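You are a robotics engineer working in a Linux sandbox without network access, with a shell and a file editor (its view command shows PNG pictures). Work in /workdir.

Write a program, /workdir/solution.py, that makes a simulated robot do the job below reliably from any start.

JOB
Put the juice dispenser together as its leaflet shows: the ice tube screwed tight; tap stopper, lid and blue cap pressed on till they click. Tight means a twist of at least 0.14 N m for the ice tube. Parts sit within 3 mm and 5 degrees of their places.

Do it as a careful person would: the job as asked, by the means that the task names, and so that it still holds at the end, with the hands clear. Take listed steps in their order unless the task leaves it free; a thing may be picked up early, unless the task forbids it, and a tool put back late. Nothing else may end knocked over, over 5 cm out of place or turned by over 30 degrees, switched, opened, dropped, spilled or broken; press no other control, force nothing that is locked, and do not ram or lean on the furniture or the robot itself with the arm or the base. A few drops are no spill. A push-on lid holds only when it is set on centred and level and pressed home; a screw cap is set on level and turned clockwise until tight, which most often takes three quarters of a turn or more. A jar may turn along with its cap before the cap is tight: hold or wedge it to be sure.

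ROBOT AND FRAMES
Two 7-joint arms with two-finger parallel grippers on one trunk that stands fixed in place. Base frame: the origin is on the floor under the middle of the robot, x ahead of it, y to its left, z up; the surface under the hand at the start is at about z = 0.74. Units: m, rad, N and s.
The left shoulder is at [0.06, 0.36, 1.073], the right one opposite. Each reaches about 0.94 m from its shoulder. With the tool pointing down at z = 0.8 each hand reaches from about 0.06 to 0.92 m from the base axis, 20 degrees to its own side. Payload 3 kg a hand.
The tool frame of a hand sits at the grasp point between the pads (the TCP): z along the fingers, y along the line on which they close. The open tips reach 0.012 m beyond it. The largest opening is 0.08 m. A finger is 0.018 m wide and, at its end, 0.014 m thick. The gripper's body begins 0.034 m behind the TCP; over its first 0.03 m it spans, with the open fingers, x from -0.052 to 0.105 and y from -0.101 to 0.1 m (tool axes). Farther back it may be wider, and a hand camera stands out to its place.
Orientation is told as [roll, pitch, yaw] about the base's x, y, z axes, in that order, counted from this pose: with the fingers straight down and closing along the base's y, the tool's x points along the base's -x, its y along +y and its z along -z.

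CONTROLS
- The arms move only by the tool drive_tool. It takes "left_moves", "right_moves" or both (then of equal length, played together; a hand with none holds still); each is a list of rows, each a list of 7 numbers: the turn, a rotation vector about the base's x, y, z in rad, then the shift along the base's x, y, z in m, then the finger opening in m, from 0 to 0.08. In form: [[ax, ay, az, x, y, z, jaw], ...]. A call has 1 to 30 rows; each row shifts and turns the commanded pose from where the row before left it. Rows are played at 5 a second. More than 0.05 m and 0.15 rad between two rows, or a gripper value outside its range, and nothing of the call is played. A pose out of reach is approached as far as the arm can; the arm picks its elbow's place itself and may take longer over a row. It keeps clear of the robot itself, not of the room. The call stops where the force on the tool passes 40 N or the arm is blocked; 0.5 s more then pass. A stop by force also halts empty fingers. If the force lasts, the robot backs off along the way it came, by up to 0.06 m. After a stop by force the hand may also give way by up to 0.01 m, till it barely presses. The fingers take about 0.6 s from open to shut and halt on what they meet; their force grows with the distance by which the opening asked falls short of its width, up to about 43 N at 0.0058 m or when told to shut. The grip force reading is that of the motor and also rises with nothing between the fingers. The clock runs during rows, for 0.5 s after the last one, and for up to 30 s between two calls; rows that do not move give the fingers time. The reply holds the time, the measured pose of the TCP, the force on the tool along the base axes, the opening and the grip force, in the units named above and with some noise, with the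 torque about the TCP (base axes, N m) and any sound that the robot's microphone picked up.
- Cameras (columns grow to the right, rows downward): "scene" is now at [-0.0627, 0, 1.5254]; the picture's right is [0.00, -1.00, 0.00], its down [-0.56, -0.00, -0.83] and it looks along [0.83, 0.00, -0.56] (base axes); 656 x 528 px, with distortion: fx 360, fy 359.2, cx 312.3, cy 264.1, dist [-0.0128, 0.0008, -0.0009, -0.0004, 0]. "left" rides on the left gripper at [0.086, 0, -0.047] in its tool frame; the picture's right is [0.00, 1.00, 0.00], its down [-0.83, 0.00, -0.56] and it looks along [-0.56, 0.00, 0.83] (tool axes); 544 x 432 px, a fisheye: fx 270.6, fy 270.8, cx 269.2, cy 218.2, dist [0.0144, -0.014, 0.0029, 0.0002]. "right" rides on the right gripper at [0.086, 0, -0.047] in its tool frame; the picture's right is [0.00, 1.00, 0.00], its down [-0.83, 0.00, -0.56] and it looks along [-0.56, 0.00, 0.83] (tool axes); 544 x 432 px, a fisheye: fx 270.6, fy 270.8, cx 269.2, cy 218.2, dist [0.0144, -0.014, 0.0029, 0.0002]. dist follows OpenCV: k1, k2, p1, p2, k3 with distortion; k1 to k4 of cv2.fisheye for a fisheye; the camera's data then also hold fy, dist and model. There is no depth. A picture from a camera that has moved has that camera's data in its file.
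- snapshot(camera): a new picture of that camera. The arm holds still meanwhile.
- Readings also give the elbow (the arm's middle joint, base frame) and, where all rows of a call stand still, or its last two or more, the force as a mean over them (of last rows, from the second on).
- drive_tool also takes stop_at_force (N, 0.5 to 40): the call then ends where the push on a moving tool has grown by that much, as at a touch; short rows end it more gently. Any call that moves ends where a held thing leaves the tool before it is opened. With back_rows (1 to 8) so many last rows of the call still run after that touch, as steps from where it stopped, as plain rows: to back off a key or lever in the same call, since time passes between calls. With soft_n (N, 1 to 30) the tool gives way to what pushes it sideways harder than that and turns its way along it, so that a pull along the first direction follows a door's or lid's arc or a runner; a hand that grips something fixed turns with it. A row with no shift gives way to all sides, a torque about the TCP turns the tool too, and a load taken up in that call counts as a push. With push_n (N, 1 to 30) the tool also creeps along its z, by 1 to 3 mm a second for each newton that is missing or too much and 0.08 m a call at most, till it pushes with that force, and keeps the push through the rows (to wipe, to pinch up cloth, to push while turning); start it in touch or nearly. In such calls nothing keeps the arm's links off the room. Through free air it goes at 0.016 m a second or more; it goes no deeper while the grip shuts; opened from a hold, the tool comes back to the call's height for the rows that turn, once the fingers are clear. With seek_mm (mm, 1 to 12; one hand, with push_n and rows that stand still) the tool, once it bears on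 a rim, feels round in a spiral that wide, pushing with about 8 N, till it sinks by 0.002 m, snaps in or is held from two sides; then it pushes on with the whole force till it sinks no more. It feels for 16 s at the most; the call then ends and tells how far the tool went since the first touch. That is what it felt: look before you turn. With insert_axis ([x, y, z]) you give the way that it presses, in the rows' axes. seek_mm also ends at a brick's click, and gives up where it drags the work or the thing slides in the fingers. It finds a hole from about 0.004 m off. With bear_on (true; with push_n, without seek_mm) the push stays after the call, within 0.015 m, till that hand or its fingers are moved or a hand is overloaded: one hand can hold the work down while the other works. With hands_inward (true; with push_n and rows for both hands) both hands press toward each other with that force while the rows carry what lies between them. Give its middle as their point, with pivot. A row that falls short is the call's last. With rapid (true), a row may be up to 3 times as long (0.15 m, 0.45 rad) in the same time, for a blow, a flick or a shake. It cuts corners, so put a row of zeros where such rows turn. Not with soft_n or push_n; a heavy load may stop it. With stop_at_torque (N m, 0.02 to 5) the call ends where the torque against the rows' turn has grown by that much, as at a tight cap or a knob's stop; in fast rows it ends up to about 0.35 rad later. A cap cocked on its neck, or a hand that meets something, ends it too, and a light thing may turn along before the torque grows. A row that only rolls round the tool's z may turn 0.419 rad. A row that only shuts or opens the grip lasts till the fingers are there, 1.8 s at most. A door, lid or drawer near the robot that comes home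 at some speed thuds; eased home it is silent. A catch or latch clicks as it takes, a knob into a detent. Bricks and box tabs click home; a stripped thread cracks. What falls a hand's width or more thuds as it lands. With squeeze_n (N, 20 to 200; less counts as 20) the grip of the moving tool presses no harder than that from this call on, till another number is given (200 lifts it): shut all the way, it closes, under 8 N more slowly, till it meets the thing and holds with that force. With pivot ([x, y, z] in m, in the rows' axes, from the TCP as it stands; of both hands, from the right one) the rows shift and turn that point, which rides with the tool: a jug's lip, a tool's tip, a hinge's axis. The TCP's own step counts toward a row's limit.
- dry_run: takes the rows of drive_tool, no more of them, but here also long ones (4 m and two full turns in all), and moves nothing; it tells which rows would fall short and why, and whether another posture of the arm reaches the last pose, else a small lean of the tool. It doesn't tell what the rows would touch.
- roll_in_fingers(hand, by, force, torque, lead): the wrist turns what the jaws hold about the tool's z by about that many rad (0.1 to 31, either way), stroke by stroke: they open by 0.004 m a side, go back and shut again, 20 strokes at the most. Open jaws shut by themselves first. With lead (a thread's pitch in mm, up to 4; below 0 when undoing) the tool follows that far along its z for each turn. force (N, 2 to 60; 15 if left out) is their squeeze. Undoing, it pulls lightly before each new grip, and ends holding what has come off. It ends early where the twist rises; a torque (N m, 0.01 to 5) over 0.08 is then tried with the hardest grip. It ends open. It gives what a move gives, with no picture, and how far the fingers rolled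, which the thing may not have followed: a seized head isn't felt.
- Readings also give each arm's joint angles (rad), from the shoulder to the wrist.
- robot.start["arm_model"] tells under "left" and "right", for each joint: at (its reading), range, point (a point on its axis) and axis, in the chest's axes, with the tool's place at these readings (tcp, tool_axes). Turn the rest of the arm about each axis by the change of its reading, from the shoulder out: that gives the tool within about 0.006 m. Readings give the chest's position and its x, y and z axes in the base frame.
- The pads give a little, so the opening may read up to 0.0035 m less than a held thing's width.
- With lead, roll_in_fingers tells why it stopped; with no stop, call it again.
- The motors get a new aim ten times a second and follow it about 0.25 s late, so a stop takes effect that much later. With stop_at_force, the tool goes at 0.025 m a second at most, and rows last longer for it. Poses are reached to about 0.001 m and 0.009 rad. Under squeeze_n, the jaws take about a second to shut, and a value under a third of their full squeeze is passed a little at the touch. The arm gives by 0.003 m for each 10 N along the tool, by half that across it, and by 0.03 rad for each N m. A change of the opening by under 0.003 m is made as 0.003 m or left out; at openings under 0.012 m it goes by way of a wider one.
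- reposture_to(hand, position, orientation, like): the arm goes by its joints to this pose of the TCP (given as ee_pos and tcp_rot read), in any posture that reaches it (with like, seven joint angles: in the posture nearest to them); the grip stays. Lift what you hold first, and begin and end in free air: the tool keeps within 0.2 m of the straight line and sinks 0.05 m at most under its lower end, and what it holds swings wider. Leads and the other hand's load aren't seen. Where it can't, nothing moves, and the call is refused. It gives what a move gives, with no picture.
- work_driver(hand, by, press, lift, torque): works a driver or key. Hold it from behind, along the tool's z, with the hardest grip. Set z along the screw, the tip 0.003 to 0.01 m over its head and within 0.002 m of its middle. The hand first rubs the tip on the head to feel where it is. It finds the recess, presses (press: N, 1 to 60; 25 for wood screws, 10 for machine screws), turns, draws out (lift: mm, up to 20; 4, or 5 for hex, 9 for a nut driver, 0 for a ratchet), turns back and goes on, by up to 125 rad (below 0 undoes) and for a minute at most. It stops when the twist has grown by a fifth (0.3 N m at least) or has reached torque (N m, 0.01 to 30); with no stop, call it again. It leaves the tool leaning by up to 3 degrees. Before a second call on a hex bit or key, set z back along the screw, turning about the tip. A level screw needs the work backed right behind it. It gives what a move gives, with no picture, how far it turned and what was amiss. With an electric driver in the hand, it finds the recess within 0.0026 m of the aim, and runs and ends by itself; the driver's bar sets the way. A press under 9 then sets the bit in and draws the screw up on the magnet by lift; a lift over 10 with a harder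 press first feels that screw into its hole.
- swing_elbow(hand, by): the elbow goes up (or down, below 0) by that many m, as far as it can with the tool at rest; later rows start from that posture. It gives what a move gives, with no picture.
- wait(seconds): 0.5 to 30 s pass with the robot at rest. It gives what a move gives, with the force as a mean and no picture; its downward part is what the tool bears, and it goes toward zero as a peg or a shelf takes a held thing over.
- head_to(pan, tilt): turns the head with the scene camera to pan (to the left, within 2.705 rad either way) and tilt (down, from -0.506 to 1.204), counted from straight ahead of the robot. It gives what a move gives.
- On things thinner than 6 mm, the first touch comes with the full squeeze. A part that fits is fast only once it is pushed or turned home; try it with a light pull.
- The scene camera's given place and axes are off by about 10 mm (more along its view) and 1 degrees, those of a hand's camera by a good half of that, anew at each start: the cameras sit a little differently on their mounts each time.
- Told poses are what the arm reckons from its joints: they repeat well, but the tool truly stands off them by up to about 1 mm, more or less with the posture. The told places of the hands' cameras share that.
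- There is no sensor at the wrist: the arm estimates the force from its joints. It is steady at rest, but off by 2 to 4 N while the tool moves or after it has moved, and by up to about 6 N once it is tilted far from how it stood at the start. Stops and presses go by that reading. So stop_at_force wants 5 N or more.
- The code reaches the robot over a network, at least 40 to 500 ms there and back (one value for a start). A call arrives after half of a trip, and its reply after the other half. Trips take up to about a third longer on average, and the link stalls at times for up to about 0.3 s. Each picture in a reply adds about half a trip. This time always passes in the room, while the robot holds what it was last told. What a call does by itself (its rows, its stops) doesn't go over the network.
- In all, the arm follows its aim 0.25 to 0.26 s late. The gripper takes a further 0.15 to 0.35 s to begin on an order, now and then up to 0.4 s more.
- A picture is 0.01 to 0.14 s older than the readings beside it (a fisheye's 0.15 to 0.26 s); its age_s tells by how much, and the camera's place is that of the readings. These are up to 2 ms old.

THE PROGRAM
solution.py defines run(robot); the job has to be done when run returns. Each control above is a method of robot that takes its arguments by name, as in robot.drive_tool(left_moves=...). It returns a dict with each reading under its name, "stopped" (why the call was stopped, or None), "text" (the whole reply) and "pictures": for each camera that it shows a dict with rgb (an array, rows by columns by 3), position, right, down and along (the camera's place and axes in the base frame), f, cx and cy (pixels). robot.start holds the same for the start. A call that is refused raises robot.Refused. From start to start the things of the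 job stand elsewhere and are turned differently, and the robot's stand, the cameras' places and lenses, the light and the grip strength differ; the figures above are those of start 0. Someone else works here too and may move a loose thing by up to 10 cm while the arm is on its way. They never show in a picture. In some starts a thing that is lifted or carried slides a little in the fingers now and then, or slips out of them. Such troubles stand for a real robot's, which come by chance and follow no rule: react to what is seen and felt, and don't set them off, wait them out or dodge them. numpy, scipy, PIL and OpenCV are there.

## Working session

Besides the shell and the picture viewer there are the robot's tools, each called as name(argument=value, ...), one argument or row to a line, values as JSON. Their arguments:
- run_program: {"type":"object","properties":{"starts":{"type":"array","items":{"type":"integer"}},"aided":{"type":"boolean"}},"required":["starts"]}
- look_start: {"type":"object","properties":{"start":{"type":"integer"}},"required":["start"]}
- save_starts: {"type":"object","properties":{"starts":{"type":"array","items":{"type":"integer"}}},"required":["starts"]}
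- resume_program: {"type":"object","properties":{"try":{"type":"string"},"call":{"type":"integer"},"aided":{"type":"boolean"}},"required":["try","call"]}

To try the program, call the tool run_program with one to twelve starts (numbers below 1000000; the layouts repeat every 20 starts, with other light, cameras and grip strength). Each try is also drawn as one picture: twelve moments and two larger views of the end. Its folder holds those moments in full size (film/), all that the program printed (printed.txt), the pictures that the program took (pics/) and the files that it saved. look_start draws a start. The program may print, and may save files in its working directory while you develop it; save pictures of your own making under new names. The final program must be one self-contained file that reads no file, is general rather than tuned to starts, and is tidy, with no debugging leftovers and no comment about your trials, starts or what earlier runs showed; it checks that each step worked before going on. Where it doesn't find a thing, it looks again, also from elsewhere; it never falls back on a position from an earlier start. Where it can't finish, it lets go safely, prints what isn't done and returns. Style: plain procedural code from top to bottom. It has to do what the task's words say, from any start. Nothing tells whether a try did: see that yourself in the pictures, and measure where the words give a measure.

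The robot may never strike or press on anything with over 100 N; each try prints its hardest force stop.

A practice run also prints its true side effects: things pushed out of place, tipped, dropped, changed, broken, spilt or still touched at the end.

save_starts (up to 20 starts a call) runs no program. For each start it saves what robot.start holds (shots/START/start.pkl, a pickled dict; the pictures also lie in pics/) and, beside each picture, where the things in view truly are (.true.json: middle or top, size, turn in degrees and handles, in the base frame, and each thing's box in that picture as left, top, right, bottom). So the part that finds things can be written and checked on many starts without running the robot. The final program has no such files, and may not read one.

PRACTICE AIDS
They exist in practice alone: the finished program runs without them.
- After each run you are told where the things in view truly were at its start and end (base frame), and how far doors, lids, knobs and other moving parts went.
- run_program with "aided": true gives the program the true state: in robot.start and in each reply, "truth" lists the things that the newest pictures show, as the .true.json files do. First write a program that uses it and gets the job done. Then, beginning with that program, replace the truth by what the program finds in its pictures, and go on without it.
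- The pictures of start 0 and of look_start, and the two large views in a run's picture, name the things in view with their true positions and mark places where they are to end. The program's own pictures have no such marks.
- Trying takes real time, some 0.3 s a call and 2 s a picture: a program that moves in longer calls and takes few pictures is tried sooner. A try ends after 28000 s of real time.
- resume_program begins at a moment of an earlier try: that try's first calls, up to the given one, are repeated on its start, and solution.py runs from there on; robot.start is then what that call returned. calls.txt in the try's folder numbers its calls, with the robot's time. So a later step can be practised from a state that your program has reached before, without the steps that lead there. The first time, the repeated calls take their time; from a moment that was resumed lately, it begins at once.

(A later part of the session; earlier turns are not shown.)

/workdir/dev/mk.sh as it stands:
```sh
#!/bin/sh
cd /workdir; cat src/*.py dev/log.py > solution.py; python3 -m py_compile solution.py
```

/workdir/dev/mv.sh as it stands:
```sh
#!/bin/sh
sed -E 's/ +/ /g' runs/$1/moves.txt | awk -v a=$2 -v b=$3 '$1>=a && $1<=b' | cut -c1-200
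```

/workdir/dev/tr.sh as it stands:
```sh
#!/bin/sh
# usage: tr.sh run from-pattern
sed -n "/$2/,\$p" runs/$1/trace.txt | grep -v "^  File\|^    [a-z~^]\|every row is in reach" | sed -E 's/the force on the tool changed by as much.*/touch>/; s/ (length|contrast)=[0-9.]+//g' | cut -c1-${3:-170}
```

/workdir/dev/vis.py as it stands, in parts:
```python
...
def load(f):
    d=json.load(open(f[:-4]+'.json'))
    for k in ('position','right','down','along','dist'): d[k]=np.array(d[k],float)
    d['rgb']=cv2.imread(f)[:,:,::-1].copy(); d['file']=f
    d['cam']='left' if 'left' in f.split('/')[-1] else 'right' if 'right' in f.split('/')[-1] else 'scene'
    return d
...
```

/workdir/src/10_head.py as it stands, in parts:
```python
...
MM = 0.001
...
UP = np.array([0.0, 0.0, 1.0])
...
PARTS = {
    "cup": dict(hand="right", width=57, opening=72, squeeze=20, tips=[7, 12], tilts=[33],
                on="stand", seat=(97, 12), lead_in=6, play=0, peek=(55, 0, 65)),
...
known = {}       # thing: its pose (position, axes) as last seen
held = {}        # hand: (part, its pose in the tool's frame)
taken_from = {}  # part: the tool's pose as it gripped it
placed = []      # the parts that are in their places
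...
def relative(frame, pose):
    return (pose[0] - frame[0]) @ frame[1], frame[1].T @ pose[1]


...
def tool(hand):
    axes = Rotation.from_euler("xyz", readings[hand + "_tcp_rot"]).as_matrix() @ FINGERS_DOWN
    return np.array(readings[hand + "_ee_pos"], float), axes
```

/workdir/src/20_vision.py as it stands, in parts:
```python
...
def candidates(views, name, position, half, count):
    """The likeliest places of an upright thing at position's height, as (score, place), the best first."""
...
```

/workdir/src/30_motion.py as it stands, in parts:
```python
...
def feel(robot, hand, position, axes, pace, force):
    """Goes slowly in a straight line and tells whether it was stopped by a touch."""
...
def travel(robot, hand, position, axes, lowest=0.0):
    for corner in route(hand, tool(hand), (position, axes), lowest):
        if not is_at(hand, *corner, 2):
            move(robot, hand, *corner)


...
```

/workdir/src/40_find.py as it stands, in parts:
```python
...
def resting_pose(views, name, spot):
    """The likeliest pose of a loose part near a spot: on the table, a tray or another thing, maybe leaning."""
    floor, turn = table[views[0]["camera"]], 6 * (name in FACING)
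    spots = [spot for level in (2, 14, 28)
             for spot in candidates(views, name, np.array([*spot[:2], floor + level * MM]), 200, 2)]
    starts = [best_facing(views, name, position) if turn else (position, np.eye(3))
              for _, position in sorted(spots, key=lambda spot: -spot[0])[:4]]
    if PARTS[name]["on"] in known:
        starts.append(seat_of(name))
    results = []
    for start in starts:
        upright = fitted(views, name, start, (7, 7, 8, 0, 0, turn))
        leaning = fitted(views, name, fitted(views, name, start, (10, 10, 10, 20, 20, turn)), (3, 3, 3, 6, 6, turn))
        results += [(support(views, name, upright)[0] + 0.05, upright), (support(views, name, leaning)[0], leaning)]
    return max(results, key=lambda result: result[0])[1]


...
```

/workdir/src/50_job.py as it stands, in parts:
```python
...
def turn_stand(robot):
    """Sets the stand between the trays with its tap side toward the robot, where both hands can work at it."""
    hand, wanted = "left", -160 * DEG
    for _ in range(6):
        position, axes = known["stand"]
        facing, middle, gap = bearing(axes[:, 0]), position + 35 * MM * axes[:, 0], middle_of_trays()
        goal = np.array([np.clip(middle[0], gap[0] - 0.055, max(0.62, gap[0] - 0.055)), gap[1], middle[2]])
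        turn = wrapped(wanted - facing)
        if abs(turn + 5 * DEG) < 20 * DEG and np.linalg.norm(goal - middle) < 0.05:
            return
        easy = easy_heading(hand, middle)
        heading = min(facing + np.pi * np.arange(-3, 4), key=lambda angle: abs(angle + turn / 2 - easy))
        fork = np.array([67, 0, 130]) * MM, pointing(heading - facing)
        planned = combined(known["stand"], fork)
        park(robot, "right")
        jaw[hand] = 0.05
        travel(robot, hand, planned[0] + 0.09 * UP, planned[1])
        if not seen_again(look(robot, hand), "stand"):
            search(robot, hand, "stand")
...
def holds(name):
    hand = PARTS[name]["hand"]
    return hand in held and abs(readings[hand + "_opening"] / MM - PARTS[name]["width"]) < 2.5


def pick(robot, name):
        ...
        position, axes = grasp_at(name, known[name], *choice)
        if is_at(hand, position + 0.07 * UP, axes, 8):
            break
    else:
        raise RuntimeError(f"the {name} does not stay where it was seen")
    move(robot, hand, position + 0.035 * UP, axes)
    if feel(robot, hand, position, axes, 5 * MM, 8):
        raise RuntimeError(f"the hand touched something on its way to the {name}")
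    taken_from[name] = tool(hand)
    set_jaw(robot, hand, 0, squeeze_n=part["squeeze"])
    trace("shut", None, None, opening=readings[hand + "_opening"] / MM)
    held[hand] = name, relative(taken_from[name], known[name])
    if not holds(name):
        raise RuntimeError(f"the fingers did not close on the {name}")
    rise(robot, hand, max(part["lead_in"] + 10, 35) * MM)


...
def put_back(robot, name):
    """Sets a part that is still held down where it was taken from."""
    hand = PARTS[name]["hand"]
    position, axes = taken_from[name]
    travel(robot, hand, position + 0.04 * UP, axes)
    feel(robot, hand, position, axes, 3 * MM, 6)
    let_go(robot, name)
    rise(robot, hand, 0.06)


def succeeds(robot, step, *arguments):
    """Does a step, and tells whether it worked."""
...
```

View /workdir/runs/022_start11/film.png

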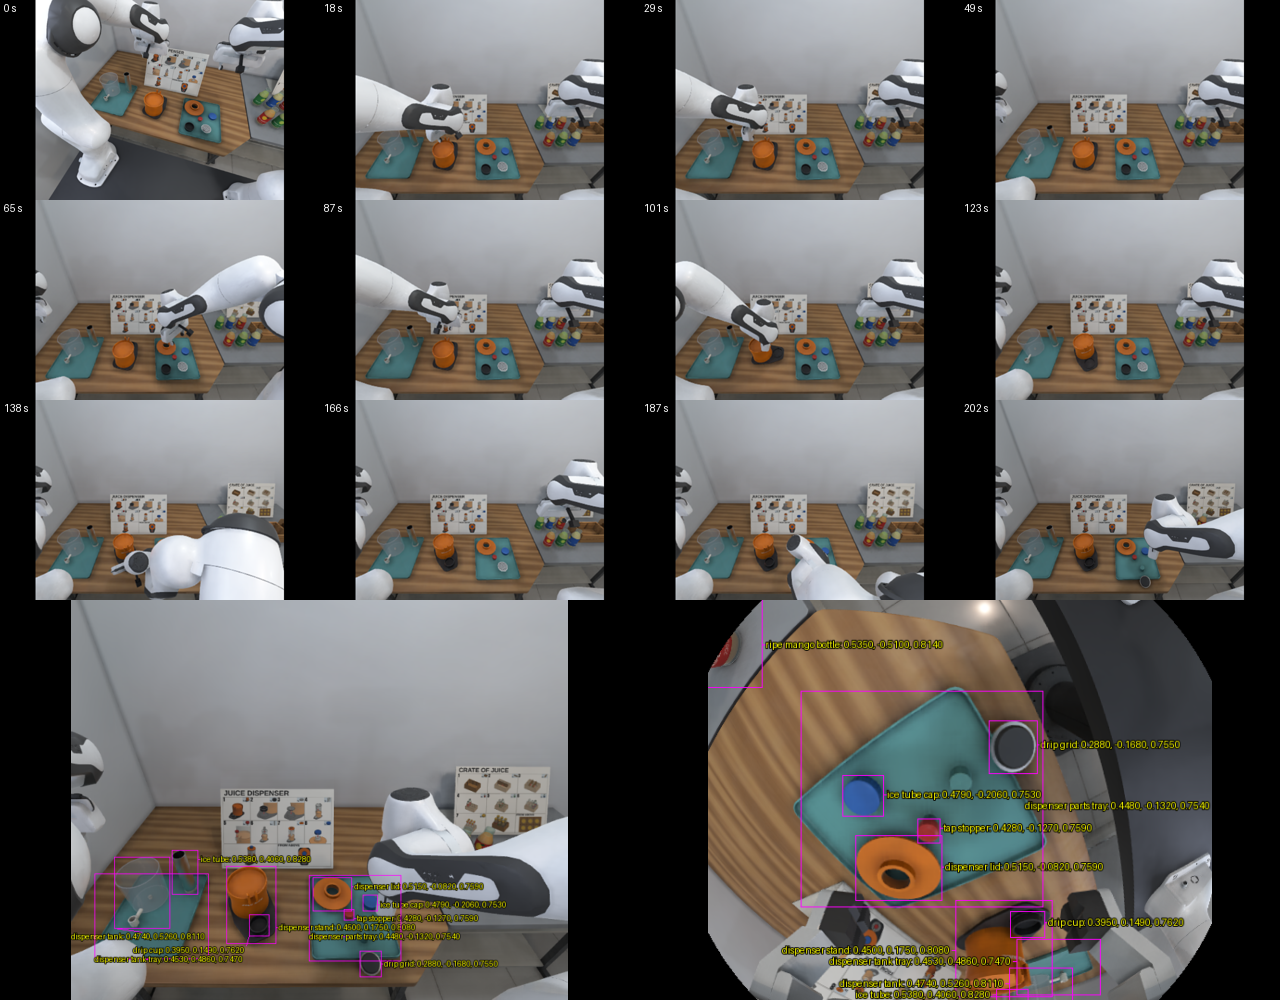

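```bash
cd /workdir && python3 - <<'EOF'
import re
p='src/40_find.py'; s=open(p).read()
s=s.replace('''    spots = [spot for level in (2, 14, 28)
             for spot in candidates(views, name, np.array([*spot[:2], floor + level * MM]), 200, 2)]''','''    spots = [each for level in (2, 14, 28)
             for each in candidates(views, name, np.array([*spot[:2], floor + level * MM]), 200, 2)]''')
s=s.replace("key=lambda spot: -spot[0])[:4]]","key=lambda each: -each[0])[:4]]")
open(p,'w').write(s)
p='src/10_head.py'; s=open(p).read()
s=s.replace('squeeze=20, tips=[7, 12], tilts=[33]','squeeze=20, tips=[9, 12], tilts=[33]')
s=s.replace("taken_from = {}  # part: the tool's pose as it gripped it","taken_from = {}  # part: its pose and the tool's as it was gripped")
open(p,'w').write(s)
p='src/50_job.py'; s=open(p).read()
s=s.replace('''    taken_from[name] = tool(hand)
''','''    taken_from[name] = known[name], tool(hand)
''')
s=s.replace("held[hand] = name, relative(taken_from[name], known[name])","held[hand] = name, relative(taken_from[name][1], known[name])")
s=s.replace('''    position, axes = taken_from[name]
    travel(robot, hand, position + 0.04 * UP, axes)
    feel(robot, hand, position, axes, 3 * MM, 6)
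''','''    place, (_, axes) = taken_from[name]
    position = place[0] - axes @ held[hand][1][0]
    travel(robot, hand, position + 0.04 * UP, axes)
    feel(robot, hand, position - 2 * MM * UP, axes, 3 * MM, 6)
''')
s=s.replace('''        for _ in range(6):
            if name not in placed and not succeeds(robot, fit_part, name):
                succeeds(robot, recover, name)
        if name not in placed:
            if holds(name):
                put_back(robot, name)
            return
''','''        for attempt in range(6):
            if name not in placed and not succeeds(robot, fit_part, name):
                succeeds(robot, recover, name)
                if attempt % 2 and holds(name):
                    succeeds(robot, put_back, name)
        if name not in placed:
            return
''')
open(p,'w').write(s)
EOF
sh dev/mk.sh
```

```text
(no output)
```

run_program(
  starts=[2,3,11,12,13,14,15,16,17,18,19,21],
  aided=true,
)

```text
start 2: the program ran to its end; ended at 455 s after 256 calls; force stops 0; side effects: none; picture: runs/023_start2/film.png
truly, at the start (base frame, m): dispenser stand middle [0.403, 0.067, 0.808], turned -60.0 degrees; drip cup middle [0.354, -0.133, 0.754], turned -90.0 degrees; drip grid middle [0.356, -0.228, 0.773], turned -90.0 degrees; dispenser tank middle [0.465, 0.379, 0.811], turned -92.0 degrees; tap stopper middle [0.424, -0.192, 0.759], turned -90.0 degrees; ice tube middle [0.523, 0.256, 0.828], turned -92.0 degrees; dispenser lid middle [0.512, -0.149, 0.759], turned -90.0 degrees; ice tube cap middle [0.474, -0.272, 0.753], turned -90.0 degrees; dispenser leaflet middle [0.743, 0.042, 0.873], turned -83.0 degrees; dispenser parts tray middle [0.444, -0.197, 0.754], turned -90.0 degrees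; ripe mango bottle middle [0.535, -0.61, 0.814], turned -40.0 degrees
truly, at the end (base frame, m): dispenser stand middle [0.403, 0.068, 0.808], turned -61.0 degrees; drip cup middle [0.349, 0.038, 0.762], turned 2.0 degrees; drip grid middle [0.35, 0.038, 0.771], turned 149.0 degrees; dispenser tank middle [0.413, 0.074, 0.912], turned -61.0 degrees; tap stopper middle [0.348, 0.039, 0.882], turned -54.0 degrees; ice tube middle [0.433, 0.086, 0.934], turned -90.0 degrees; dispenser lid middle [0.433, 0.086, 0.986], turned -54.0 degrees; ice tube cap middle [0.433, 0.086, 1.016], turned -42.0 degrees; dispenser tank tray middle [0.441, 0.34, 0.747], turned -92.0 degrees; ripe mango bottle middle [0.535, -0.61, 0.814], turned -40.0 degrees; dispenser parts tray middle [0.444, -0.197, 0.754], turned -90.0 degrees
Trouble: the tank did not go into its place
Trouble: the tank did not go into its place
The dispenser is put together.

start 3: the program ran to its end; ended at 435 s after 222 calls; force stops 0; side effects: none; picture: runs/023_start3/film.png
truly, at the start (base frame, m): dispenser stand middle [0.58, 0.116, 0.808], turned -90.0 degrees; drip cup middle [0.447, -0.052, 0.754], turned -85.0 degrees; drip grid middle [0.457, -0.146, 0.773], turned -85.0 degrees; dispenser tank middle [0.552, 0.469, 0.811], turned -88.0 degrees; tap stopper middle [0.522, -0.106, 0.759], turned -85.0 degrees; ice tube middle [0.618, 0.351, 0.828], turned -88.0 degrees; dispenser lid middle [0.606, -0.055, 0.759], turned -85.0 degrees; ice tube cap middle [0.579, -0.181, 0.753], turned -85.0 degrees; dispenser parts tray middle [0.542, -0.109, 0.754], turned -85.0 degrees; dispenser tank tray middle [0.531, 0.428, 0.747], turned -88.0 degrees; dispenser leaflet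 middle [0.849, 0.141, 0.873], turned -81.0 degrees
truly, at the end (base frame, m): dispenser stand middle [0.564, 0.205, 0.808], turned -84.0 degrees; drip cup middle [0.503, 0.198, 0.762], turned -68.0 degrees; drip grid middle [0.503, 0.199, 0.771], turned -38.0 degrees; dispenser tank middle [0.577, 0.207, 0.912], turned -86.0 degrees; tap stopper middle [0.503, 0.202, 0.882], turned -99.0 degrees; ice tube middle [0.6, 0.209, 0.934], turned -21.0 degrees; dispenser lid middle [0.6, 0.209, 0.986], turned -57.0 degrees; ice tube cap middle [0.6, 0.209, 1.016], turned -87.0 degrees; dispenser tank tray middle [0.531, 0.428, 0.747], turned -88.0 degrees; ripe mango bottle middle [0.635, -0.51, 0.814], turned -40.0 degrees; green mango bottle middle [0.635, -0.595, 0.814], turned -15.0 degrees
The dispenser is put together.

start 11: the program ran to its end; ended at 469 s after 226 calls; force stops 5, the hardest at 60 N; side effects: none; picture: runs/023_start11/film.png
truly, at the start (base frame, m): dispenser stand middle [0.461, 0.173, 0.808], turned 78.0 degrees; drip cup middle [0.356, -0.069, 0.754], turned -89.0 degrees; drip grid middle [0.36, -0.164, 0.773], turned -89.0 degrees; dispenser tank middle [0.474, 0.526, 0.811], turned -90.0 degrees; tap stopper middle [0.428, -0.127, 0.759], turned -89.0 degrees; ice tube middle [0.538, 0.406, 0.828], turned -90.0 degrees; dispenser lid middle [0.515, -0.082, 0.759], turned -89.0 degrees; ice tube cap middle [0.479, -0.206, 0.753], turned -89.0 degrees; dispenser leaflet middle [0.73, 0.114, 0.873], turned -90.0 degrees; dispenser parts tray middle [0.448, -0.132, 0.754], turned -89.0 degrees; dispenser tank tray middle [0.453, 0.486, 0.747], turned -90.0 degrees; ripe mango bottle middle [0.535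, -0.51, 0.814], turned -40.0 degrees
truly, at the end (base frame, m): dispenser stand middle [0.503, 0.176, 0.808], turned -68.0 degrees; drip cup middle [0.447, 0.153, 0.762], turned -13.0 degrees; drip grid middle [0.446, 0.153, 0.771], turned 10.0 degrees; dispenser tank middle [0.48, 0.639, 0.817], turned -79.0 degrees; tap stopper middle [0.428, -0.127, 0.759], turned -89.0 degrees; ice tube middle [0.538, 0.406, 0.828], turned -90.0 degrees; dispenser lid middle [0.515, -0.082, 0.759], turned -89.0 degrees; ice tube cap middle [0.479, -0.206, 0.753], turned -89.0 degrees; ripe mango bottle middle [0.535, -0.51, 0.814], turned -40.0 degrees; dispenser tank tray middle [0.453, 0.485, 0.747], turned -90.0 degrees; green mango bottle middle [0.535, -0.595, 0.814], turned -15.0 degrees; dispenser parts tray middle [0.448, -0.132, 0.754], turned -89.0 degrees; green mango bottle middle [0.695, -0.51, 0.814], turned 10.0 degrees; mango milk bottle middle [0.535, -0.68, 0.814], turned 60.0 degrees
opped: stopped in row 8 (left hand): the force on the tool passed its limit at 46 N (the readings are from after the stop); the commanded pose is now the measured one
Trouble: the left hand was stopped: stopped in row 8 (left hand): the force on the tool passed its limit at 50 N (the readings are from after the stop); the commanded pose is now the measured one
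Trouble: the left hand was stopped: stopped in row 5 (left hand): the force on the tool passed its limit at 40 N (the readings are from after the stop); the commanded pose is now the measured one
Not done: tank, stopper, tube, lid, cap.

start 12: the program ran to its end; ended at 401 s after 227 calls; force stops 0; side effects: none; picture: runs/023_start12/film.png
truly, at the start (base frame, m): dispenser stand middle [0.507, 0.165, 0.808], turned 169.0 degrees; drip cup middle [0.357, -0.045, 0.754], turned -88.0 degrees; drip grid middle [0.362, -0.14, 0.773], turned -88.0 degrees; dispenser tank middle [0.448, 0.466, 0.811], turned -87.0 degrees; tap stopper middle [0.429, -0.103, 0.759], turned -88.0 degrees; ice tube middle [0.517, 0.349, 0.828], turned -87.0 degrees; dispenser lid middle [0.516, -0.057, 0.759], turned -88.0 degrees; ice tube cap middle [0.481, -0.181, 0.753], turned -88.0 degrees; dispenser leaflet middle [0.754, 0.196, 0.873], turned -95.0 degrees; dispenser parts tray middle [0.449, -0.107, 0.754], turned -88.0 degrees; ripe mango bottle middle [0.535, -0.51, 0.814], turned -40.0 degrees
truly, at the end (base frame, m): dispenser stand middle [0.499, 0.152, 0.808], turned -72.0 degrees; drip cup middle [0.441, 0.133, 0.762], turned -47.0 degrees; drip grid middle [0.441, 0.133, 0.771], turned -7.0 degrees; dispenser tank middle [0.511, 0.156, 0.912], turned -71.0 degrees; tap stopper middle [0.442, 0.132, 0.882], turned -63.0 degrees; ice tube middle [0.533, 0.163, 0.934], turned -84.0 degrees; dispenser lid middle [0.533, 0.163, 0.986], turned -54.0 degrees; ice tube cap middle [0.533, 0.163, 1.016], turned -94.0 degrees; ripe mango bottle middle [0.535, -0.51, 0.814], turned -40.0 degrees; dispenser tank tray middle [0.428, 0.425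, 0.747], turned -87.0 degrees; green mango bottle middle [0.535, -0.595, 0.814], turned -15.0 degrees; green mango bottle middle [0.695, -0.51, 0.814], turned 10.0 degrees; mango milk bottle middle [0.535, -0.68, 0.814], turned 60.0 degrees
The dispenser is put together.

start 13: the program ran to its end; ended at 568 s after 354 calls; force stops 0; side effects: none; picture: runs/023_start13/film.png
truly, at the start (base frame, m): dispenser stand middle [0.57, 0.211, 0.808], turned -95.0 degrees; drip cup middle [0.459, -0.013, 0.754], turned -94.0 degrees; drip grid middle [0.454, -0.108, 0.773], turned -94.0 degrees; dispenser tank middle [0.562, 0.562, 0.811], turned -86.0 degrees; tap stopper middle [0.524, -0.078, 0.759], turned -94.0 degrees; ice tube middle [0.633, 0.447, 0.828], turned -86.0 degrees; dispenser lid middle [0.615, -0.041, 0.759], turned -94.0 degrees; ice tube cap middle [0.569, -0.161, 0.753], turned -94.0 degrees; dispenser parts tray middle [0.544, -0.084, 0.754], turned -94.0 degrees; dispenser leaflet middle [0.859, 0.205, 0.873], turned -84.0 degrees; ripe mango bottle middle [0.635, -0.46, 0.814], turned -40.0 degrees
truly, at the end (base frame, m): dispenser stand middle [0.56, 0.215, 0.808], turned -71.0 degrees; drip cup middle [0.503, 0.195, 0.762], turned -62.0 degrees; drip grid middle [0.502, 0.195, 0.771], turned -49.0 degrees; dispenser tank middle [0.572, 0.218, 0.912], turned -72.0 degrees; tap stopper middle [0.502, 0.196, 0.882], turned -86.0 degrees; ice tube middle [0.594, 0.225, 0.934], turned -99.0 degrees; dispenser lid middle [0.594, 0.225, 0.986], turned -92.0 degrees; ice tube cap middle [0.594, 0.225, 1.016], turned -81.0 degrees; ripe mango bottle middle [0.635, -0.46, 0.814], turned -40.0 degrees; dispenser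 tank tray middle [0.543, 0.521, 0.747], turned -86.0 degrees; green mango bottle middle [0.635, -0.545, 0.814], turned -15.0 degrees
Trouble: the right hand was stopped: stopped in row 1 (right hand): the held thing left the tool; the commanded pose is now the measured one
Trouble: the lid did not go into its place
Trouble: the lid did not go into its place
Trouble: the right hand was stopped: stopped in row 6 (right hand): the held thing left the tool; the commanded pose is now the measured one
Trouble: the lid does not stay where it was seen
Trouble: the lid did not go into its place
The dispenser is put together.

start 14: the program ran to its end; ended at 545 s after 288 calls; force stops 0; side effects: none; picture: runs/023_start14/film.png
truly, at the start (base frame, m): dispenser stand middle [0.409, 0.215, 0.808], turned 41.0 degrees; drip cup middle [0.355, 0.015, 0.754], turned -90.0 degrees; drip grid middle [0.357, -0.08, 0.773], turned -90.0 degrees; dispenser tank middle [0.467, 0.52, 0.811], turned -90.0 degrees; tap stopper middle [0.425, -0.045, 0.759], turned -90.0 degrees; ice tube middle [0.53, 0.4, 0.828], turned -90.0 degrees; dispenser lid middle [0.513, -0.002, 0.759], turned -90.0 degrees; ice tube cap middle [0.475, -0.125, 0.753], turned -90.0 degrees; dispenser leaflet middle [0.742, 0.268, 0.873], turned -83.0 degrees; dispenser tank tray middle [0.445, 0.48, 0.747], turned -90.0 degrees; dispenser parts tray middle [0.445, -0.05, 0.754], turned -90.0 degrees; ripe mango bottle middle [0.535, -0.46, 0.814], turned -40.0 degrees
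truly, at the end (base frame, m): dispenser stand middle [0.466, 0.217, 0.808], turned -68.0 degrees; drip cup middle [0.408, 0.194, 0.762], turned -50.0 degrees; drip grid middle [0.407, 0.194, 0.771], turned -21.0 degrees; dispenser tank middle [0.475, 0.221, 0.912], turned -68.0 degrees; tap stopper middle [0.407, 0.193, 0.882], turned -68.0 degrees; ice tube middle [0.497, 0.23, 0.934], turned -86.0 degrees; dispenser lid middle [0.497, 0.23, 0.986], turned -55.0 degrees; ice tube cap middle [0.497, 0.23, 1.016], turned -82.0 degrees; ripe mango bottle middle [0.535, -0.46, 0.814], turned -40.0 degrees; green mango bottle middle [0.535, -0.545, 0.814], turned -15.0 degrees; dispenser tank tray middle [0.445, 0.48, 0.747], turned -90.0 degrees; mango milk bottle middle [0.535, -0.63, 0.814], turned 60.0 degrees; green mango bottle middle [0.695, -0.46, 0.814], turned 10.0 degrees
Trouble: the cap did not go into its place
Trouble: the cap did not go into its place
The dispenser is put together.

start 15: the program ran to its end; ended at 460 s after 226 calls; force stops 0; side effects: none; picture: runs/023_start15/film.png
truly, at the start (base frame, m): dispenser stand middle [0.528, 0.205, 0.808], turned -129.0 degrees; drip cup middle [0.402, 0.009, 0.754], turned -92.0 degrees; drip grid middle [0.4, -0.086, 0.773], turned -92.0 degrees; dispenser tank middle [0.488, 0.54, 0.811], turned -88.0 degrees; tap stopper middle [0.469, -0.053, 0.759], turned -92.0 degrees; ice tube middle [0.556, 0.422, 0.828], turned -88.0 degrees; dispenser lid middle [0.559, -0.014, 0.759], turned -92.0 degrees; ice tube cap middle [0.516, -0.135, 0.753], turned -92.0 degrees; dispenser parts tray middle [0.489, -0.059, 0.754], turned -92.0 degrees; ripe mango bottle middle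 [0.585, -0.46, 0.814], turned -40.0 degrees; green mango bottle middle [0.745, -0.46, 0.814], turned 10.0 degrees; dispenser leaflet middle [0.799, 0.185, 0.873], turned -90.0 degrees; green mango bottle middle [0.585, -0.545, 0.814], turned -15.0 degrees; mango milk bottle middle [0.745, -0.545, 0.814], turned 35.0 degrees; dispenser tank tray middle [0.468, 0.499, 0.747], turned -88.0 degrees
truly, at the end (base frame, m): dispenser stand middle [0.521, 0.215, 0.808], turned -72.0 degrees; drip cup middle [0.463, 0.195, 0.762], turned -61.0 degrees; drip grid middle [0.463, 0.195, 0.771], turned -42.0 degrees; dispenser tank middle [0.533, 0.219, 0.912], turned -74.0 degrees; tap stopper middle [0.462, 0.198, 0.882], turned -103.0 degrees; ice tube middle [0.555, 0.225, 0.934], turned -98.0 degrees; dispenser lid middle [0.555, 0.225, 0.986], turned -57.0 degrees; ice tube cap middle [0.555, 0.225, 1.016], turned -88.0 degrees; ripe mango bottle middle [0.585, -0.46, 0.814], turned -40.0 degrees; dispenser tank tray middle [0.468, 0.499, 0.747], turned -88.0 degrees; green mango bottle middle [0.585, -0.545, 0.814], turned -15.0 degrees; mango milk bottle middle [0.585, -0.63, 0.814], turned 60.0 degrees
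The dispenser is put together.

start 16: the program ran to its end; ended at 429 s after 233 calls; force stops 0; side effects: none; picture: runs/023_start16/film.png
truly, at the start (base frame, m): dispenser stand middle [0.498, 0.131, 0.808], turned 65.0 degrees; drip cup middle [0.407, -0.089, 0.754], turned -90.0 degrees; drip grid middle [0.409, -0.184, 0.773], turned -90.0 degrees; dispenser tank middle [0.497, 0.436, 0.811], turned -90.0 degrees; tap stopper middle [0.477, -0.149, 0.759], turned -90.0 degrees; ice tube middle [0.56, 0.316, 0.828], turned -90.0 degrees; dispenser lid middle [0.565, -0.106, 0.759], turned -90.0 degrees; ice tube cap middle [0.527, -0.229, 0.753], turned -90.0 degrees; dispenser leaflet middle [0.801, 0.078, 0.873], turned -95.0 degrees; dispenser tank tray middle [0.475, 0.397, 0.747], turned -90.0 degrees; dispenser parts tray middle [0.497, -0.154, 0.754], turned -90.0 degrees; ripe mango bottle middle [0.585, -0.56, 0.814], turned -40.0 degrees
truly, at the end (base frame, m): dispenser stand middle [0.49, 0.126, 0.808], turned -73.0 degrees; drip cup middle [0.43, 0.109, 0.762], turned -41.0 degrees; drip grid middle [0.43, 0.109, 0.771], turned 2.0 degrees; dispenser tank middle [0.502, 0.13, 0.912], turned -73.0 degrees; tap stopper middle [0.431, 0.108, 0.882], turned -59.0 degrees; ice tube middle [0.524, 0.137, 0.934], turned -89.0 degrees; dispenser lid middle [0.524, 0.137, 0.986], turned -62.0 degrees; ice tube cap middle [0.524, 0.137, 1.016], turned -89.0 degrees; dispenser tank tray middle [0.475, 0.397, 0.747], turned -90.0 degrees; ripe mango bottle middle [0.585, -0.56, 0.814], turned -40.0 degrees; dispenser parts tray middle [0.497, -0.154, 0.754], turned -90.0 degrees; green mango bottle middle [0.585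, -0.645, 0.814], turned -15.0 degrees
The dispenser is put together.

start 17: the program ran to its end; ended at 502 s after 291 calls; force stops 0; side effects: none; picture: runs/023_start17/film.png
truly, at the start (base frame, m): dispenser stand middle [0.575, 0.114, 0.808], turned 163.0 degrees; drip cup middle [0.45, -0.117, 0.754], turned -89.0 degrees; drip grid middle [0.454, -0.212, 0.773], turned -89.0 degrees; dispenser tank middle [0.559, 0.445, 0.811], turned -93.0 degrees; tap stopper middle [0.521, -0.176, 0.759], turned -89.0 degrees; ice tube middle [0.617, 0.322, 0.828], turned -93.0 degrees; dispenser lid middle [0.608, -0.13, 0.759], turned -89.0 degrees; ice tube cap middle [0.573, -0.254, 0.753], turned -89.0 degrees; dispenser leaflet middle [0.828, 0.037, 0.873], turned -86.0 degrees; dispenser parts tray middle [0.542, -0.18, 0.754], turned -89.0 degrees; dispenser tank tray middle [0.535, 0.406, 0.747], turned -93.0 degrees
truly, at the end (base frame, m): dispenser stand middle [0.565, 0.105, 0.808], turned -84.0 degrees; drip cup middle [0.503, 0.097, 0.762], turned -71.0 degrees; drip grid middle [0.503, 0.096, 0.771], turned -7.0 degrees; dispenser tank middle [0.577, 0.106, 0.912], turned -84.0 degrees; tap stopper middle [0.504, 0.098, 0.882], turned -83.0 degrees; ice tube middle [0.601, 0.109, 0.934], turned -91.0 degrees; dispenser lid middle [0.601, 0.109, 0.986], turned -60.0 degrees; ice tube cap middle [0.601, 0.109, 1.016], turned -99.0 degrees; dispenser tank tray middle [0.535, 0.406, 0.747], turned -93.0 degrees; ripe mango bottle middle [0.635, -0.56, 0.814], turned -40.0 degrees; dispenser parts tray middle [0.542, -0.18, 0.754], turned -89.0 degrees
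Trouble: the right hand was stopped: stopped in row 7 (right hand): the held thing left the tool; the commanded pose is now the measured one
Trouble: the right hand was stopped: stopped in row 6 (right hand): the held thing left the tool; the commanded pose is now the measured one
The dispenser is put together.

start 18: the program ran to its end; ended at 402 s after 227 calls; force stops 0; side effects: none; picture: runs/023_start18/film.png
truly, at the start (base frame, m): dispenser stand middle [0.449, 0.167, 0.808], turned 110.0 degrees; drip cup middle [0.402, -0.011, 0.754], turned -89.0 degrees; drip grid middle [0.405, -0.106, 0.773], turned -89.0 degrees; dispenser tank middle [0.505, 0.465, 0.811], turned -93.0 degrees; tap stopper middle [0.473, -0.07, 0.759], turned -89.0 degrees; ice tube middle [0.563, 0.342, 0.828], turned -93.0 degrees; dispenser lid middle [0.56, -0.025, 0.759], turned -89.0 degrees; ice tube cap middle [0.524, -0.149, 0.753], turned -89.0 degrees; dispenser tank tray middle [0.482, 0.426, 0.747], turned -93.0 degrees; ripe mango bottle middle [0.585, -0.51, 0.814], turned -40.0 degrees; dispenser leaflet middle [0.786, 0.178, 0.873], turned -84.0 degrees; green mango bottle middle [0.745, -0.51, 0.814], turned 10.0 degrees; dispenser parts tray middle [0.493, -0.074, 0.754], turned -89.0 degrees; green mango bottle middle [0.585, -0.595, 0.814], turned -15.0 degrees
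truly, at the end (base frame, m): dispenser stand middle [0.434, 0.175, 0.808], turned -58.0 degrees; drip cup middle [0.383, 0.141, 0.762], turned -43.0 degrees; drip grid middle [0.383, 0.142, 0.771], turned -14.0 degrees; dispenser tank middle [0.445, 0.181, 0.912], turned -59.0 degrees; tap stopper middle [0.382, 0.142, 0.882], turned -72.0 degrees; ice tube middle [0.465, 0.193, 0.934], turned -91.0 degrees; dispenser lid middle [0.465, 0.193, 0.986], turned -49.0 degrees; ice tube cap middle [0.465, 0.193, 1.016], turned -90.0 degrees; ripe mango bottle middle [0.585, -0.51, 0.814], turned -40.0 degrees; dispenser tank tray middle [0.482, 0.426, 0.747], turned -93.0 degrees; green mango bottle middle [0.585, -0.595, 0.814], turned -15.0 degrees
The dispenser is put together.

start 19: the program ran to its end; ended at 431 s after 260 calls; force stops 0; side effects: none; picture: runs/023_start19/film.png
truly, at the start (base frame, m): dispenser stand middle [0.474, 0.158, 0.808], turned 140.0 degrees; drip cup middle [0.456, -0.04, 0.754], turned -89.0 degrees; drip grid middle [0.459, -0.135, 0.773], turned -89.0 degrees; dispenser tank middle [0.552, 0.511, 0.811], turned -90.0 degrees; tap stopper middle [0.526, -0.099, 0.759], turned -89.0 degrees; ice tube middle [0.616, 0.391, 0.828], turned -90.0 degrees; dispenser lid middle [0.614, -0.055, 0.759], turned -89.0 degrees; ice tube cap middle [0.577, -0.179, 0.753], turned -89.0 degrees; dispenser parts tray middle [0.546, -0.104, 0.754], turned -89.0 degrees; dispenser leaflet middle [0.838, 0.09, 0.873], turned -87.0 degrees; dispenser tank tray middle [0.53, 0.471, 0.747], turned -90.0 degrees; ripe mango bottle middle [0.635, -0.51, 0.814], turned -40.0 degrees
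truly, at the end (base frame, m): dispenser stand middle [0.474, 0.174, 0.808], turned -75.0 degrees; drip cup middle [0.415, 0.158, 0.762], turned -64.0 degrees; drip grid middle [0.416, 0.158, 0.771], turned -42.0 degrees; dispenser tank middle [0.486, 0.178, 0.912], turned -76.0 degrees; tap stopper middle [0.414, 0.161, 0.882], turned -94.0 degrees; ice tube middle [0.509, 0.183, 0.934], turned -95.0 degrees; dispenser lid middle [0.509, 0.183, 0.986], turned -60.0 degrees; ice tube cap middle [0.509, 0.183, 1.016], turned -88.0 degrees; dispenser tank tray middle [0.53, 0.471, 0.747], turned -90.0 degrees; ripe mango bottle middle [0.635, -0.51, 0.814], turned -40.0 degrees; green mango bottle middle [0.635, -0.595, 0.814], turned -15.0 degrees
Trouble: the stopper did not go into its place
Trouble: the left hand was stopped: stopped in row 2 (left hand): the held thing left the tool; the commanded pose is now the measured one
The dispenser is put together.

start 21: the program ran to its end; ended at 423 s after 227 calls; force stops 0; side effects: none; picture: runs/023_start21/film.png
truly, at the start (base frame, m): dispenser stand middle [0.493, 0.116, 0.808], turned 63.0 degrees; drip cup middle [0.406, -0.119, 0.754], turned -89.0 degrees; drip grid middle [0.41, -0.214, 0.773], turned -89.0 degrees; dispenser tank middle [0.497, 0.427, 0.811], turned -81.0 degrees; tap stopper middle [0.477, -0.177, 0.759], turned -89.0 degrees; ice tube middle [0.578, 0.318, 0.828], turned -81.0 degrees; dispenser lid middle [0.564, -0.132, 0.759], turned -89.0 degrees; ice tube cap middle [0.529, -0.256, 0.753], turned -89.0 degrees; dispenser parts tray middle [0.498, -0.181, 0.754], turned -89.0 degrees; ripe mango bottle middle [0.585, -0.56, 0.814], turned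 -40.0 degrees; dispenser leaflet middle [0.783, 0.066, 0.873], turned -89.0 degrees; dispenser tank tray middle [0.482, 0.384, 0.747], turned -81.0 degrees; green mango bottle middle [0.745, -0.56, 0.814], turned 10.0 degrees; green mango bottle middle [0.585, -0.645, 0.814], turned -15.0 degrees
truly, at the end (base frame, m): dispenser stand middle [0.481, 0.107, 0.808], turned -66.0 degrees; drip cup middle [0.425, 0.082, 0.762], turned -19.0 degrees; drip grid middle [0.424, 0.082, 0.771], turned 13.0 degrees; dispenser tank middle [0.492, 0.112, 0.912], turned -67.0 degrees; tap stopper middle [0.425, 0.083, 0.882], turned -53.0 degrees; ice tube middle [0.514, 0.122, 0.934], turned -78.0 degrees; dispenser lid middle [0.514, 0.122, 0.986], turned -56.0 degrees; ice tube cap middle [0.514, 0.122, 1.016], turned -95.0 degrees; dispenser tank tray middle [0.482, 0.384, 0.747], turned -81.0 degrees; ripe mango bottle middle [0.585, -0.56, 0.814], turned -40.0 degrees; dispenser parts tray middle [0.498, -0.181, 0.754], turned -89.0 degrees; green mango bottle middle [0.585, -0.645, 0.814], turned -15.0 degrees
The dispenser is put together.
```

```bash
cd /workdir && sh dev/tr.sh 023_start11 "= tank" 170 | head -40; sh dev/mv.sh 023_start11 112 175 | cut -c1-120
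```

```text
  ===== tank 
  grasp  how=(10.8 0.0 110.0) room=66.90 reach=-291.02
[view 29 left t=304 call 160]
  is_there tank ERR(0.4 0.0 0.1) yaw 0.5 share=0.86
  shut  opening=3.50
    <call 165 drive_tool t=314.5: stopped in row 5 (left hand): the held thing left the tool; the commanded pose is now the measured one>
Trouble: the left hand was stopped: stopped in row 5 (left hand): the held thing left the tool; the commanded pose is now the measured one
[view 30 left t=323 call 171]
[view 31 left t=328 call 174]
  is_there tank ERR(-0.0 0.8 -0.1) yaw -0.3 tilt 10.5/11 share=0.89
  grasp  how=(11.5 0.0 110.0) room=100.00 reach=-200.61
    <call 176 drive_tool t=341.8: stopped in row 10 (left hand): the force on the tool passed its limit at 60 N (the readings are from after the stop); the commanded pose
Trouble: the left hand was stopped: stopped in row 10 (left hand): the force on the tool passed its limit at 60 N (the readings are from after the stop); the commanded po
[view 32 left t=349 call 181]
[view 33 left t=354 call 184]
  is_there tank ERR(-0.1 1.4 0.6) yaw 0.8 tilt 9.7/11 share=0.75
  grasp  how=(11.7 0.0 110.0) room=100.00 reach=-202.70
    <call 186 drive_tool t=367.2: stopped in row 8 (left hand): the force on the tool passed its limit at 52 N (the readings are from after the stop); the commanded pose 
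Trouble: the left hand was stopped: stopped in row 8 (left hand): the force on the tool passed its limit at 52 N (the readings are from after the stop); the commanded pos
[view 34 left t=374 call 191]
[view 35 left t=380 call 194]
  is_there tank ERR(-0.2 1.0 0.3) yaw 0.4 tilt 10.0/11 share=0.79
  grasp  how=(11.7 0.0 110.0) room=100.00 reach=-202.09
    <call 196 drive_tool t=392.2: stopped in row 8 (left hand): the force on the tool passed its limit at 46 N (the readings are from after the stop); the commanded pose 
Trouble: the left hand was stopped: stopped in row 8 (left hand): the force on the tool passed its limit at 46 N (the readings are from after the stop); the commanded pos
[view 36 left t=399 call 201]
[view 37 left t=405 call 204]
  is_there tank ERR(-0.7 0.9 1.5) yaw 3.0 tilt 9.6/11 share=0.69
  grasp  how=(11.9 0.0 110.0) room=100.00 reach=-204.53
    <call 206 drive_tool t=418.0: stopped in row 8 (left hand): the force on the tool passed its limit at 50 N (the readings are from after the stop); the commanded pose 
Trouble: the left hand was stopped: stopped in row 8 (left hand): the force on the tool passed its limit at 50 N (the readings are from after the stop); the commanded pos
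[view 38 left t=425 call 211]
[view 39 left t=431 call 214]
  is_there tank ERR(-0.1 1.6 1.4) yaw 3.4 tilt 9.0/11 share=0.66
  grasp  how=(12.0 0.0 110.0) room=100.00 reach=-206.60
    <call 216 drive_tool t=443.1: stopped in row 5 (left hand): the force on the tool passed its limit at 40 N (the readings are from after the stop); the commanded pose 
Trouble: the left hand was stopped: stopped in row 5 (left hand): the force on the tool passed its limit at 40 N (the readings are from after the stop); the commanded pos
[view 40 left t=451 call 221]
[view 41 left t=456 call 224]
  is_there tank ERR(-0.2 1.8 0.8) yaw 3.1 tilt 8.8/11 share=0.64
112 drive r t=222.1 (444.9 151.8 787.1) rot(-0.1 -32.5 22.5) open 71.8 grip 0 F(-1.7 -0.6 0.0) M[-0.13 -0.32 -0.05] q[-1
113 drive r t=223.3 (444.9 152.5 812.0) rot(-0.1 -32.5 22.5) open 71.8 grip 0 F(-0.8 -0.3 -1.5) M[-0.07 -0.26 -0.04] q[-
114 drive r t=224.4 (415.6 138.5 816.6) rot(0.0 -32.6 22.5) open 71.8 grip 0 F(-0.6 -1.0 -1.2) M[ 0.01 -0.2 0.1 ] q[-1.4
115 drive r t=225.8 (413.4 139.6 867.3) rot(-0.1 -32.5 22.5) open 71.8 grip 0 F(-2.0 0.1 -0.8) M[-0.2 -0.34 -0.04] q[-1.
119 drive r t=231.3 (414.0 139.3 892.8) rot(-0.1 -32.5 22.5) open 71.8 grip 0 F(-0.3 -0.4 -2.3) M[-0.03 -0.17 0.08] q[-1
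120 drive r t=232.5 (382.7 126.4 896.4) rot(0.0 -32.6 22.4) open 71.8 grip 0 F(-0.8 -0.7 -0.7) M[-0.11 -0.13 0.04] q[-1.
121 drive r t=233.8 (382.5 126.7 947.8) rot(-0.6 -32.3 23.0) open 71.8 grip 0 F(-0.9 1.1 -0.8) M[-0.17 -0.23 0. ] q[-0.9
122 drive r t=235.0 (383.0 126.8 979.8) rot(-0.6 -32.4 22.9) open 71.8 grip 0 F(-0.8 0.7 -1.4) M[-0.27 -0.22 -0.04] q[-0
123 drive r t=238.2 (435.5 157.3 979.8) rot(0.4 15.1 -10.2) open 71.8 grip 0 F(-4.0 -1.6 -1.7) M[ 0.15 -0.33 -0.07] q[-1
126 drive r t=243.7 (428.9 113.6 980.2) rot(-0.1 5.0 60.1) open 71.8 grip 0 F(-2.3 1.5 -1.1) M[-0.2 -0.22 0.11] q[-1.59 
129 drive r t=251.9 (400.0 -379.5 1100.3) rot(-0.3 0.1 0.1) open 71.8 grip 0 F(-2.0 0.4 -0.9) M[-0.04 -0.22 -0.09] q[-2.
130 repos r t=257.2 (400.1 -379.5 1100.4) rot(0.1 0.2 0.1) open 71.8 grip 0 F(-0.9 2.1 -0.8) M[-0.23 -0.04 -0.04] q[-0.0
132 drive r t=261.9 (443.5 152.4 854.7) rot(0.0 -33.4 13.0) open 71.8 grip 0 F(-2.1 1.0 -0.5) M[-0.35 -0.32 0.02] q[ 0.2
135 drive r t=265.3 (444.3 152.1 820.3) rot(0.1 -32.9 12.9) open 71.8 grip 0 F(-1.2 -0.9 -0.4) M[ 0.07 -0.26 0.05] q[ 0.
136 drive r t=267.9 (444.7 152.1 785.1) rot(0.1 -32.9 12.9) open 71.8 grip 0 F(-0.8 -0.8 0.4) M[-0.1 -0.17 0.04] q[ 0.34
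137 drive r t=269.9 (444.8 151.9 785.2) rot(0.1 -32.8 13.5) open 56.9 grip 19 F(-1.5 -0.5 0.6) M[-0.17 -0.23 0.09] q[ 0.
138 drive r t=271.2 (444.2 151.7 820.1) rot(0.1 -32.8 13.5) open 56.6 grip 18 F(0.1 0.0 -2.2) M[ 0.01 -0.29 0.1 ] q[ 0.3
139 drive r t=273.0 (444.5 151.7 909.6) rot(0.1 -32.8 13.4) open 56.6 grip 18 F(-1.8 1.1 -2.2) M[-0.22 -0.4 -0.04] q[ 0.
140 drive r t=274.4 (399.8 133.0 910.4) rot(-0.4 -33.2 22.6) open 56.6 grip 18 F(-0.1 -0.2 -0.4) M[-0.18 -0.05 0.02] q[ 
141 drive r t=275.9 (399.7 133.8 849.5) rot(0.4 -32.8 22.1) open 56.6 grip 19 F(-1.2 -0.6 -0.4) M[-0.08 -0.15 0.05] q[ 0
144 drive r t=279.7 (415.4 140.2 802.4) rot(0.4 -32.9 22.1) open 56.6 grip 18 F(-1.3 -1.2 0.0) M[-0.03 -0.14 0.13] q[ 0.
145 drive r t=281.1 (447.4 153.9 801.8) rot(0.5 -32.2 22.5) open 56.6 grip 18 F(-1.5 -0.7 -0.6) M[-0.08 -0.21 0.09] q[ 0
148 drive r t=284.7 (446.6 153.1 795.1) rot(0.2 -32.7 22.1) open 56.6 grip 18 F(-0.9 0.5 -0.6) M[-0.22 -0.17 0.05] q[ 0.
149 drive r t=287.2 (446.1 153.2 785.2) rot(0.5 -33.0 22.0) open 56.6 grip 18 F(-2.2 0.1 -1.4) M[-0.19 -0.31 -0.03] q[ 0
150 drive r t=289.6 (446.3 153.2 785.3) rot(0.7 -32.5 21.9) open 71.8 grip 0 F(-1.6 0.3 -1.1) M[-0.22 -0.26 0.07] q[ 0.2
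151 drive r t=290.7 (445.7 152.9 809.4) rot(0.7 -32.5 21.9) open 71.8 grip 0 F(-2.2 -1.4 0.1) M[ 0.03 -0.23 0.1 ] q[ 0.2
152 drive r t=291.9 (416.4 139.5 815.9) rot(0.8 -32.8 21.9) open 71.8 grip 0 F(0.3 1.0 -1.0) M[-0.29 -0.07 0.03] q[ 0.26
153 drive r t=293.3 (415.5 141.4 864.8) rot(0.5 -32.1 22.1) open 71.8 grip 0 F(-1.0 -0.2 -2.2) M[-0.03 -0.23 0.03] q[ 0.
156 drive r t=299.6 (399.2 -379.7 1100.5) rot(0.3 -0.1 0.0) open 71.8 grip 0 F(-0.5 1.4 0.7) M[-0.19 -0.08 0.04] q[-0.08
158 drive l t=302.8 (496.3 587.3 935.9) rot(-2.8 -0.2 0.3) open 32.4 grip 0 F(1.7 0.3 -0.8) M[-0.16 0.17 -0.16] q[-1.37 
161 drive l t=306.4 (497.0 586.0 899.7) rot(-3.2 0.4 0.9) open 32.4 grip 0 F(1.1 0.7 1.1) M[-0.19 0.17 -0.03] q[-1.32 0.
162 drive l t=308.8 (497.6 585.5 865.8) rot(-3.3 -0.2 0.3) open 32.4 grip 0 F(0.3 -0.7 1.3) M[-0.06 0.08 0.13] q[-1.26 0
163 drive l t=311.1 (497.5 586.2 866.1) rot(-3.1 -0.2 0.3) open 3.5 grip 32 F(-0.3 -2.2 3.5) M[-0.17 0.03 -0.08] q[-1.26
164 drive l t=312.5 (497.1 586.0 906.5) rot(-2.7 -0.2 0.3) open 3.5 grip 32 F(0.5 0.2 -3.1) M[ 0.02 0.05 -0.16] q[-1.32 
165 drive l t=314.5 (497.3 586.0 1009.5) rot(-3.2 -0.2 0.3) open 0.0 grip 24 F(1.2 0.1 -0.5) M[-0.23 0.14 -0.04] q[-1.4 
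167 drive l t=318.5 (497.5 585.8 1009.6) rot(-3.2 -0.2 0.3) open 32.0 grip 0 F(1.3 0.3 -0.3) M[-0.19 0.22 -0.05] q[-1.4 
168 drive l t=319.8 (497.9 585.3 1089.8) rot(-3.1 -0.2 0.3) open 32.0 grip 0 F(0.2 -0.3 -0.4) M[-0.06 0.16 0. ] q[-1.36 
169 drive l t=321.7 (482.9 524.1 1055.1) rot(-0.2 15.0 10.2) open 32.0 grip 0 F(0.4 2.1 0.7) M[-0.38 0.09 -0.01] q[-1.4 
172 drive l t=327.0 (475.1 565.3 1060.4) rot(0.3 4.9 -60.0) open 32.0 grip 0 F(1.4 -0.3 -0.1) M[ 0.02 0.17 -0.06] q[-1.1
```

```bash
cd /workdir && sh dev/tr.sh 023_start11 "= grid" 170 | head -24; sh dev/mv.sh 023_start11 172 180 | cut -c1-190; python3 - <<'EOF'
import pickle,cv2,numpy as np
ims=[cv2.imdecode(pickle.load(open(f'runs/023_start11/view{n:03d}.pkl','rb'))['png'],1) for n in (30,31)]
cv2.imwrite('/tmp/a.png',np.hstack(ims))
EOF
```

```text
  ===== grid 
  grasp  how=(-66.9 33.0 3.5) room=14.93 reach=-373.37
[view 19 right t=198 call 98]
  is_there grid ERR(-0.2 -0.2 0.1) share=0.82
  shut  opening=56.90
[view 20 right t=211 call 105]
  grip grid ERR(0.3 0.2 -0.5) tilt 0.8/0 shares=(76.9 80.0) shift=(-0.7 -0.3 0.4) turn=(-0.1 -0.7 -0.4)
  is_there stand ERR(0.5 0.2 0.7) yaw 0.3 share=0.72
[view 21 right t=216 call 109]
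  grip grid ERR(1.5 1.1 -0.3) tilt 0.4/1 shares=(80.9 83.4) shift=(-0.3 0.3 0.5) turn=(0.1 0.2 0.0)
  is_there stand ERR(0.6 0.1 0.5) yaw 0.5 share=0.60
    <call 111 drive_tool t=220.5: stopped in row 7 (right hand): touch>
  lowered  touched=True proud=(-0.5 1.0 2.5) heard=[]
[view 22 right t=227 call 117]
  is_there stand ERR(4.3 1.5 0.4) yaw 0.4 share=0.67
  seat  off=(-5.6 -1.8 -0.0) turn=(-0.1 -0.5 -0.0)
  is_there grid ERR(0.4 0.1 0.3) tilt 0.5/0 share=0.91
Trouble: the grid is not seen in its place
[view 23 right t=240 call 125]
[view 24 right t=245 call 128]
  is_there grid ERR(0.1 0.4 0.9) share=0.88
  grasp  how=(13.1 33.0 3.5) room=7.41 reach=-215.56
[view 25 right t=263 call 134]
  is_there grid ERR(0.3 -0.1 0.2) share=0.89
172 drive l t=327.0 (475.1 565.3 1060.4) rot(0.3 4.9 -60.0) open 32.0 grip 0 F(1.4 -0.3 -0.1) M[ 0.02 0.17 -0.06] q[-1.18 -0.32 0.71 2.36 0.14 1.02 -1.61] {}
176 drive l t=341.8 (487.4 661.4 972.7) rot(-8.6 3.1 -12.9) open 32.0 grip 0 F(0.1 -1.0 0.4) M[-0.1 0.14 -0.1 ] q[-1.29 0.16 0.68 2.15 -0.04 1.02 -0.81] {}
178 drive l t=345.1 (487.2 661.1 1052.6) rot(-8.8 3.0 -13.2) open 32.0 grip 0 F(1.5 1.0 -0.7) M[-0.39 0.22 0.01] q[-1.29 0.04 0.67 2.05 0.04 1.21 -0.87] {}
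179 drive l t=347.3 (488.7 628.7 986.3) rot(0.1 15.2 10.0) open 32.0 grip 0 F(0.6 0.1 0.9) M[-0.19 0.1 0.09] q[-1.18 0.14 0.67 2.12 -0.19 1.18 -0.23] {}
```

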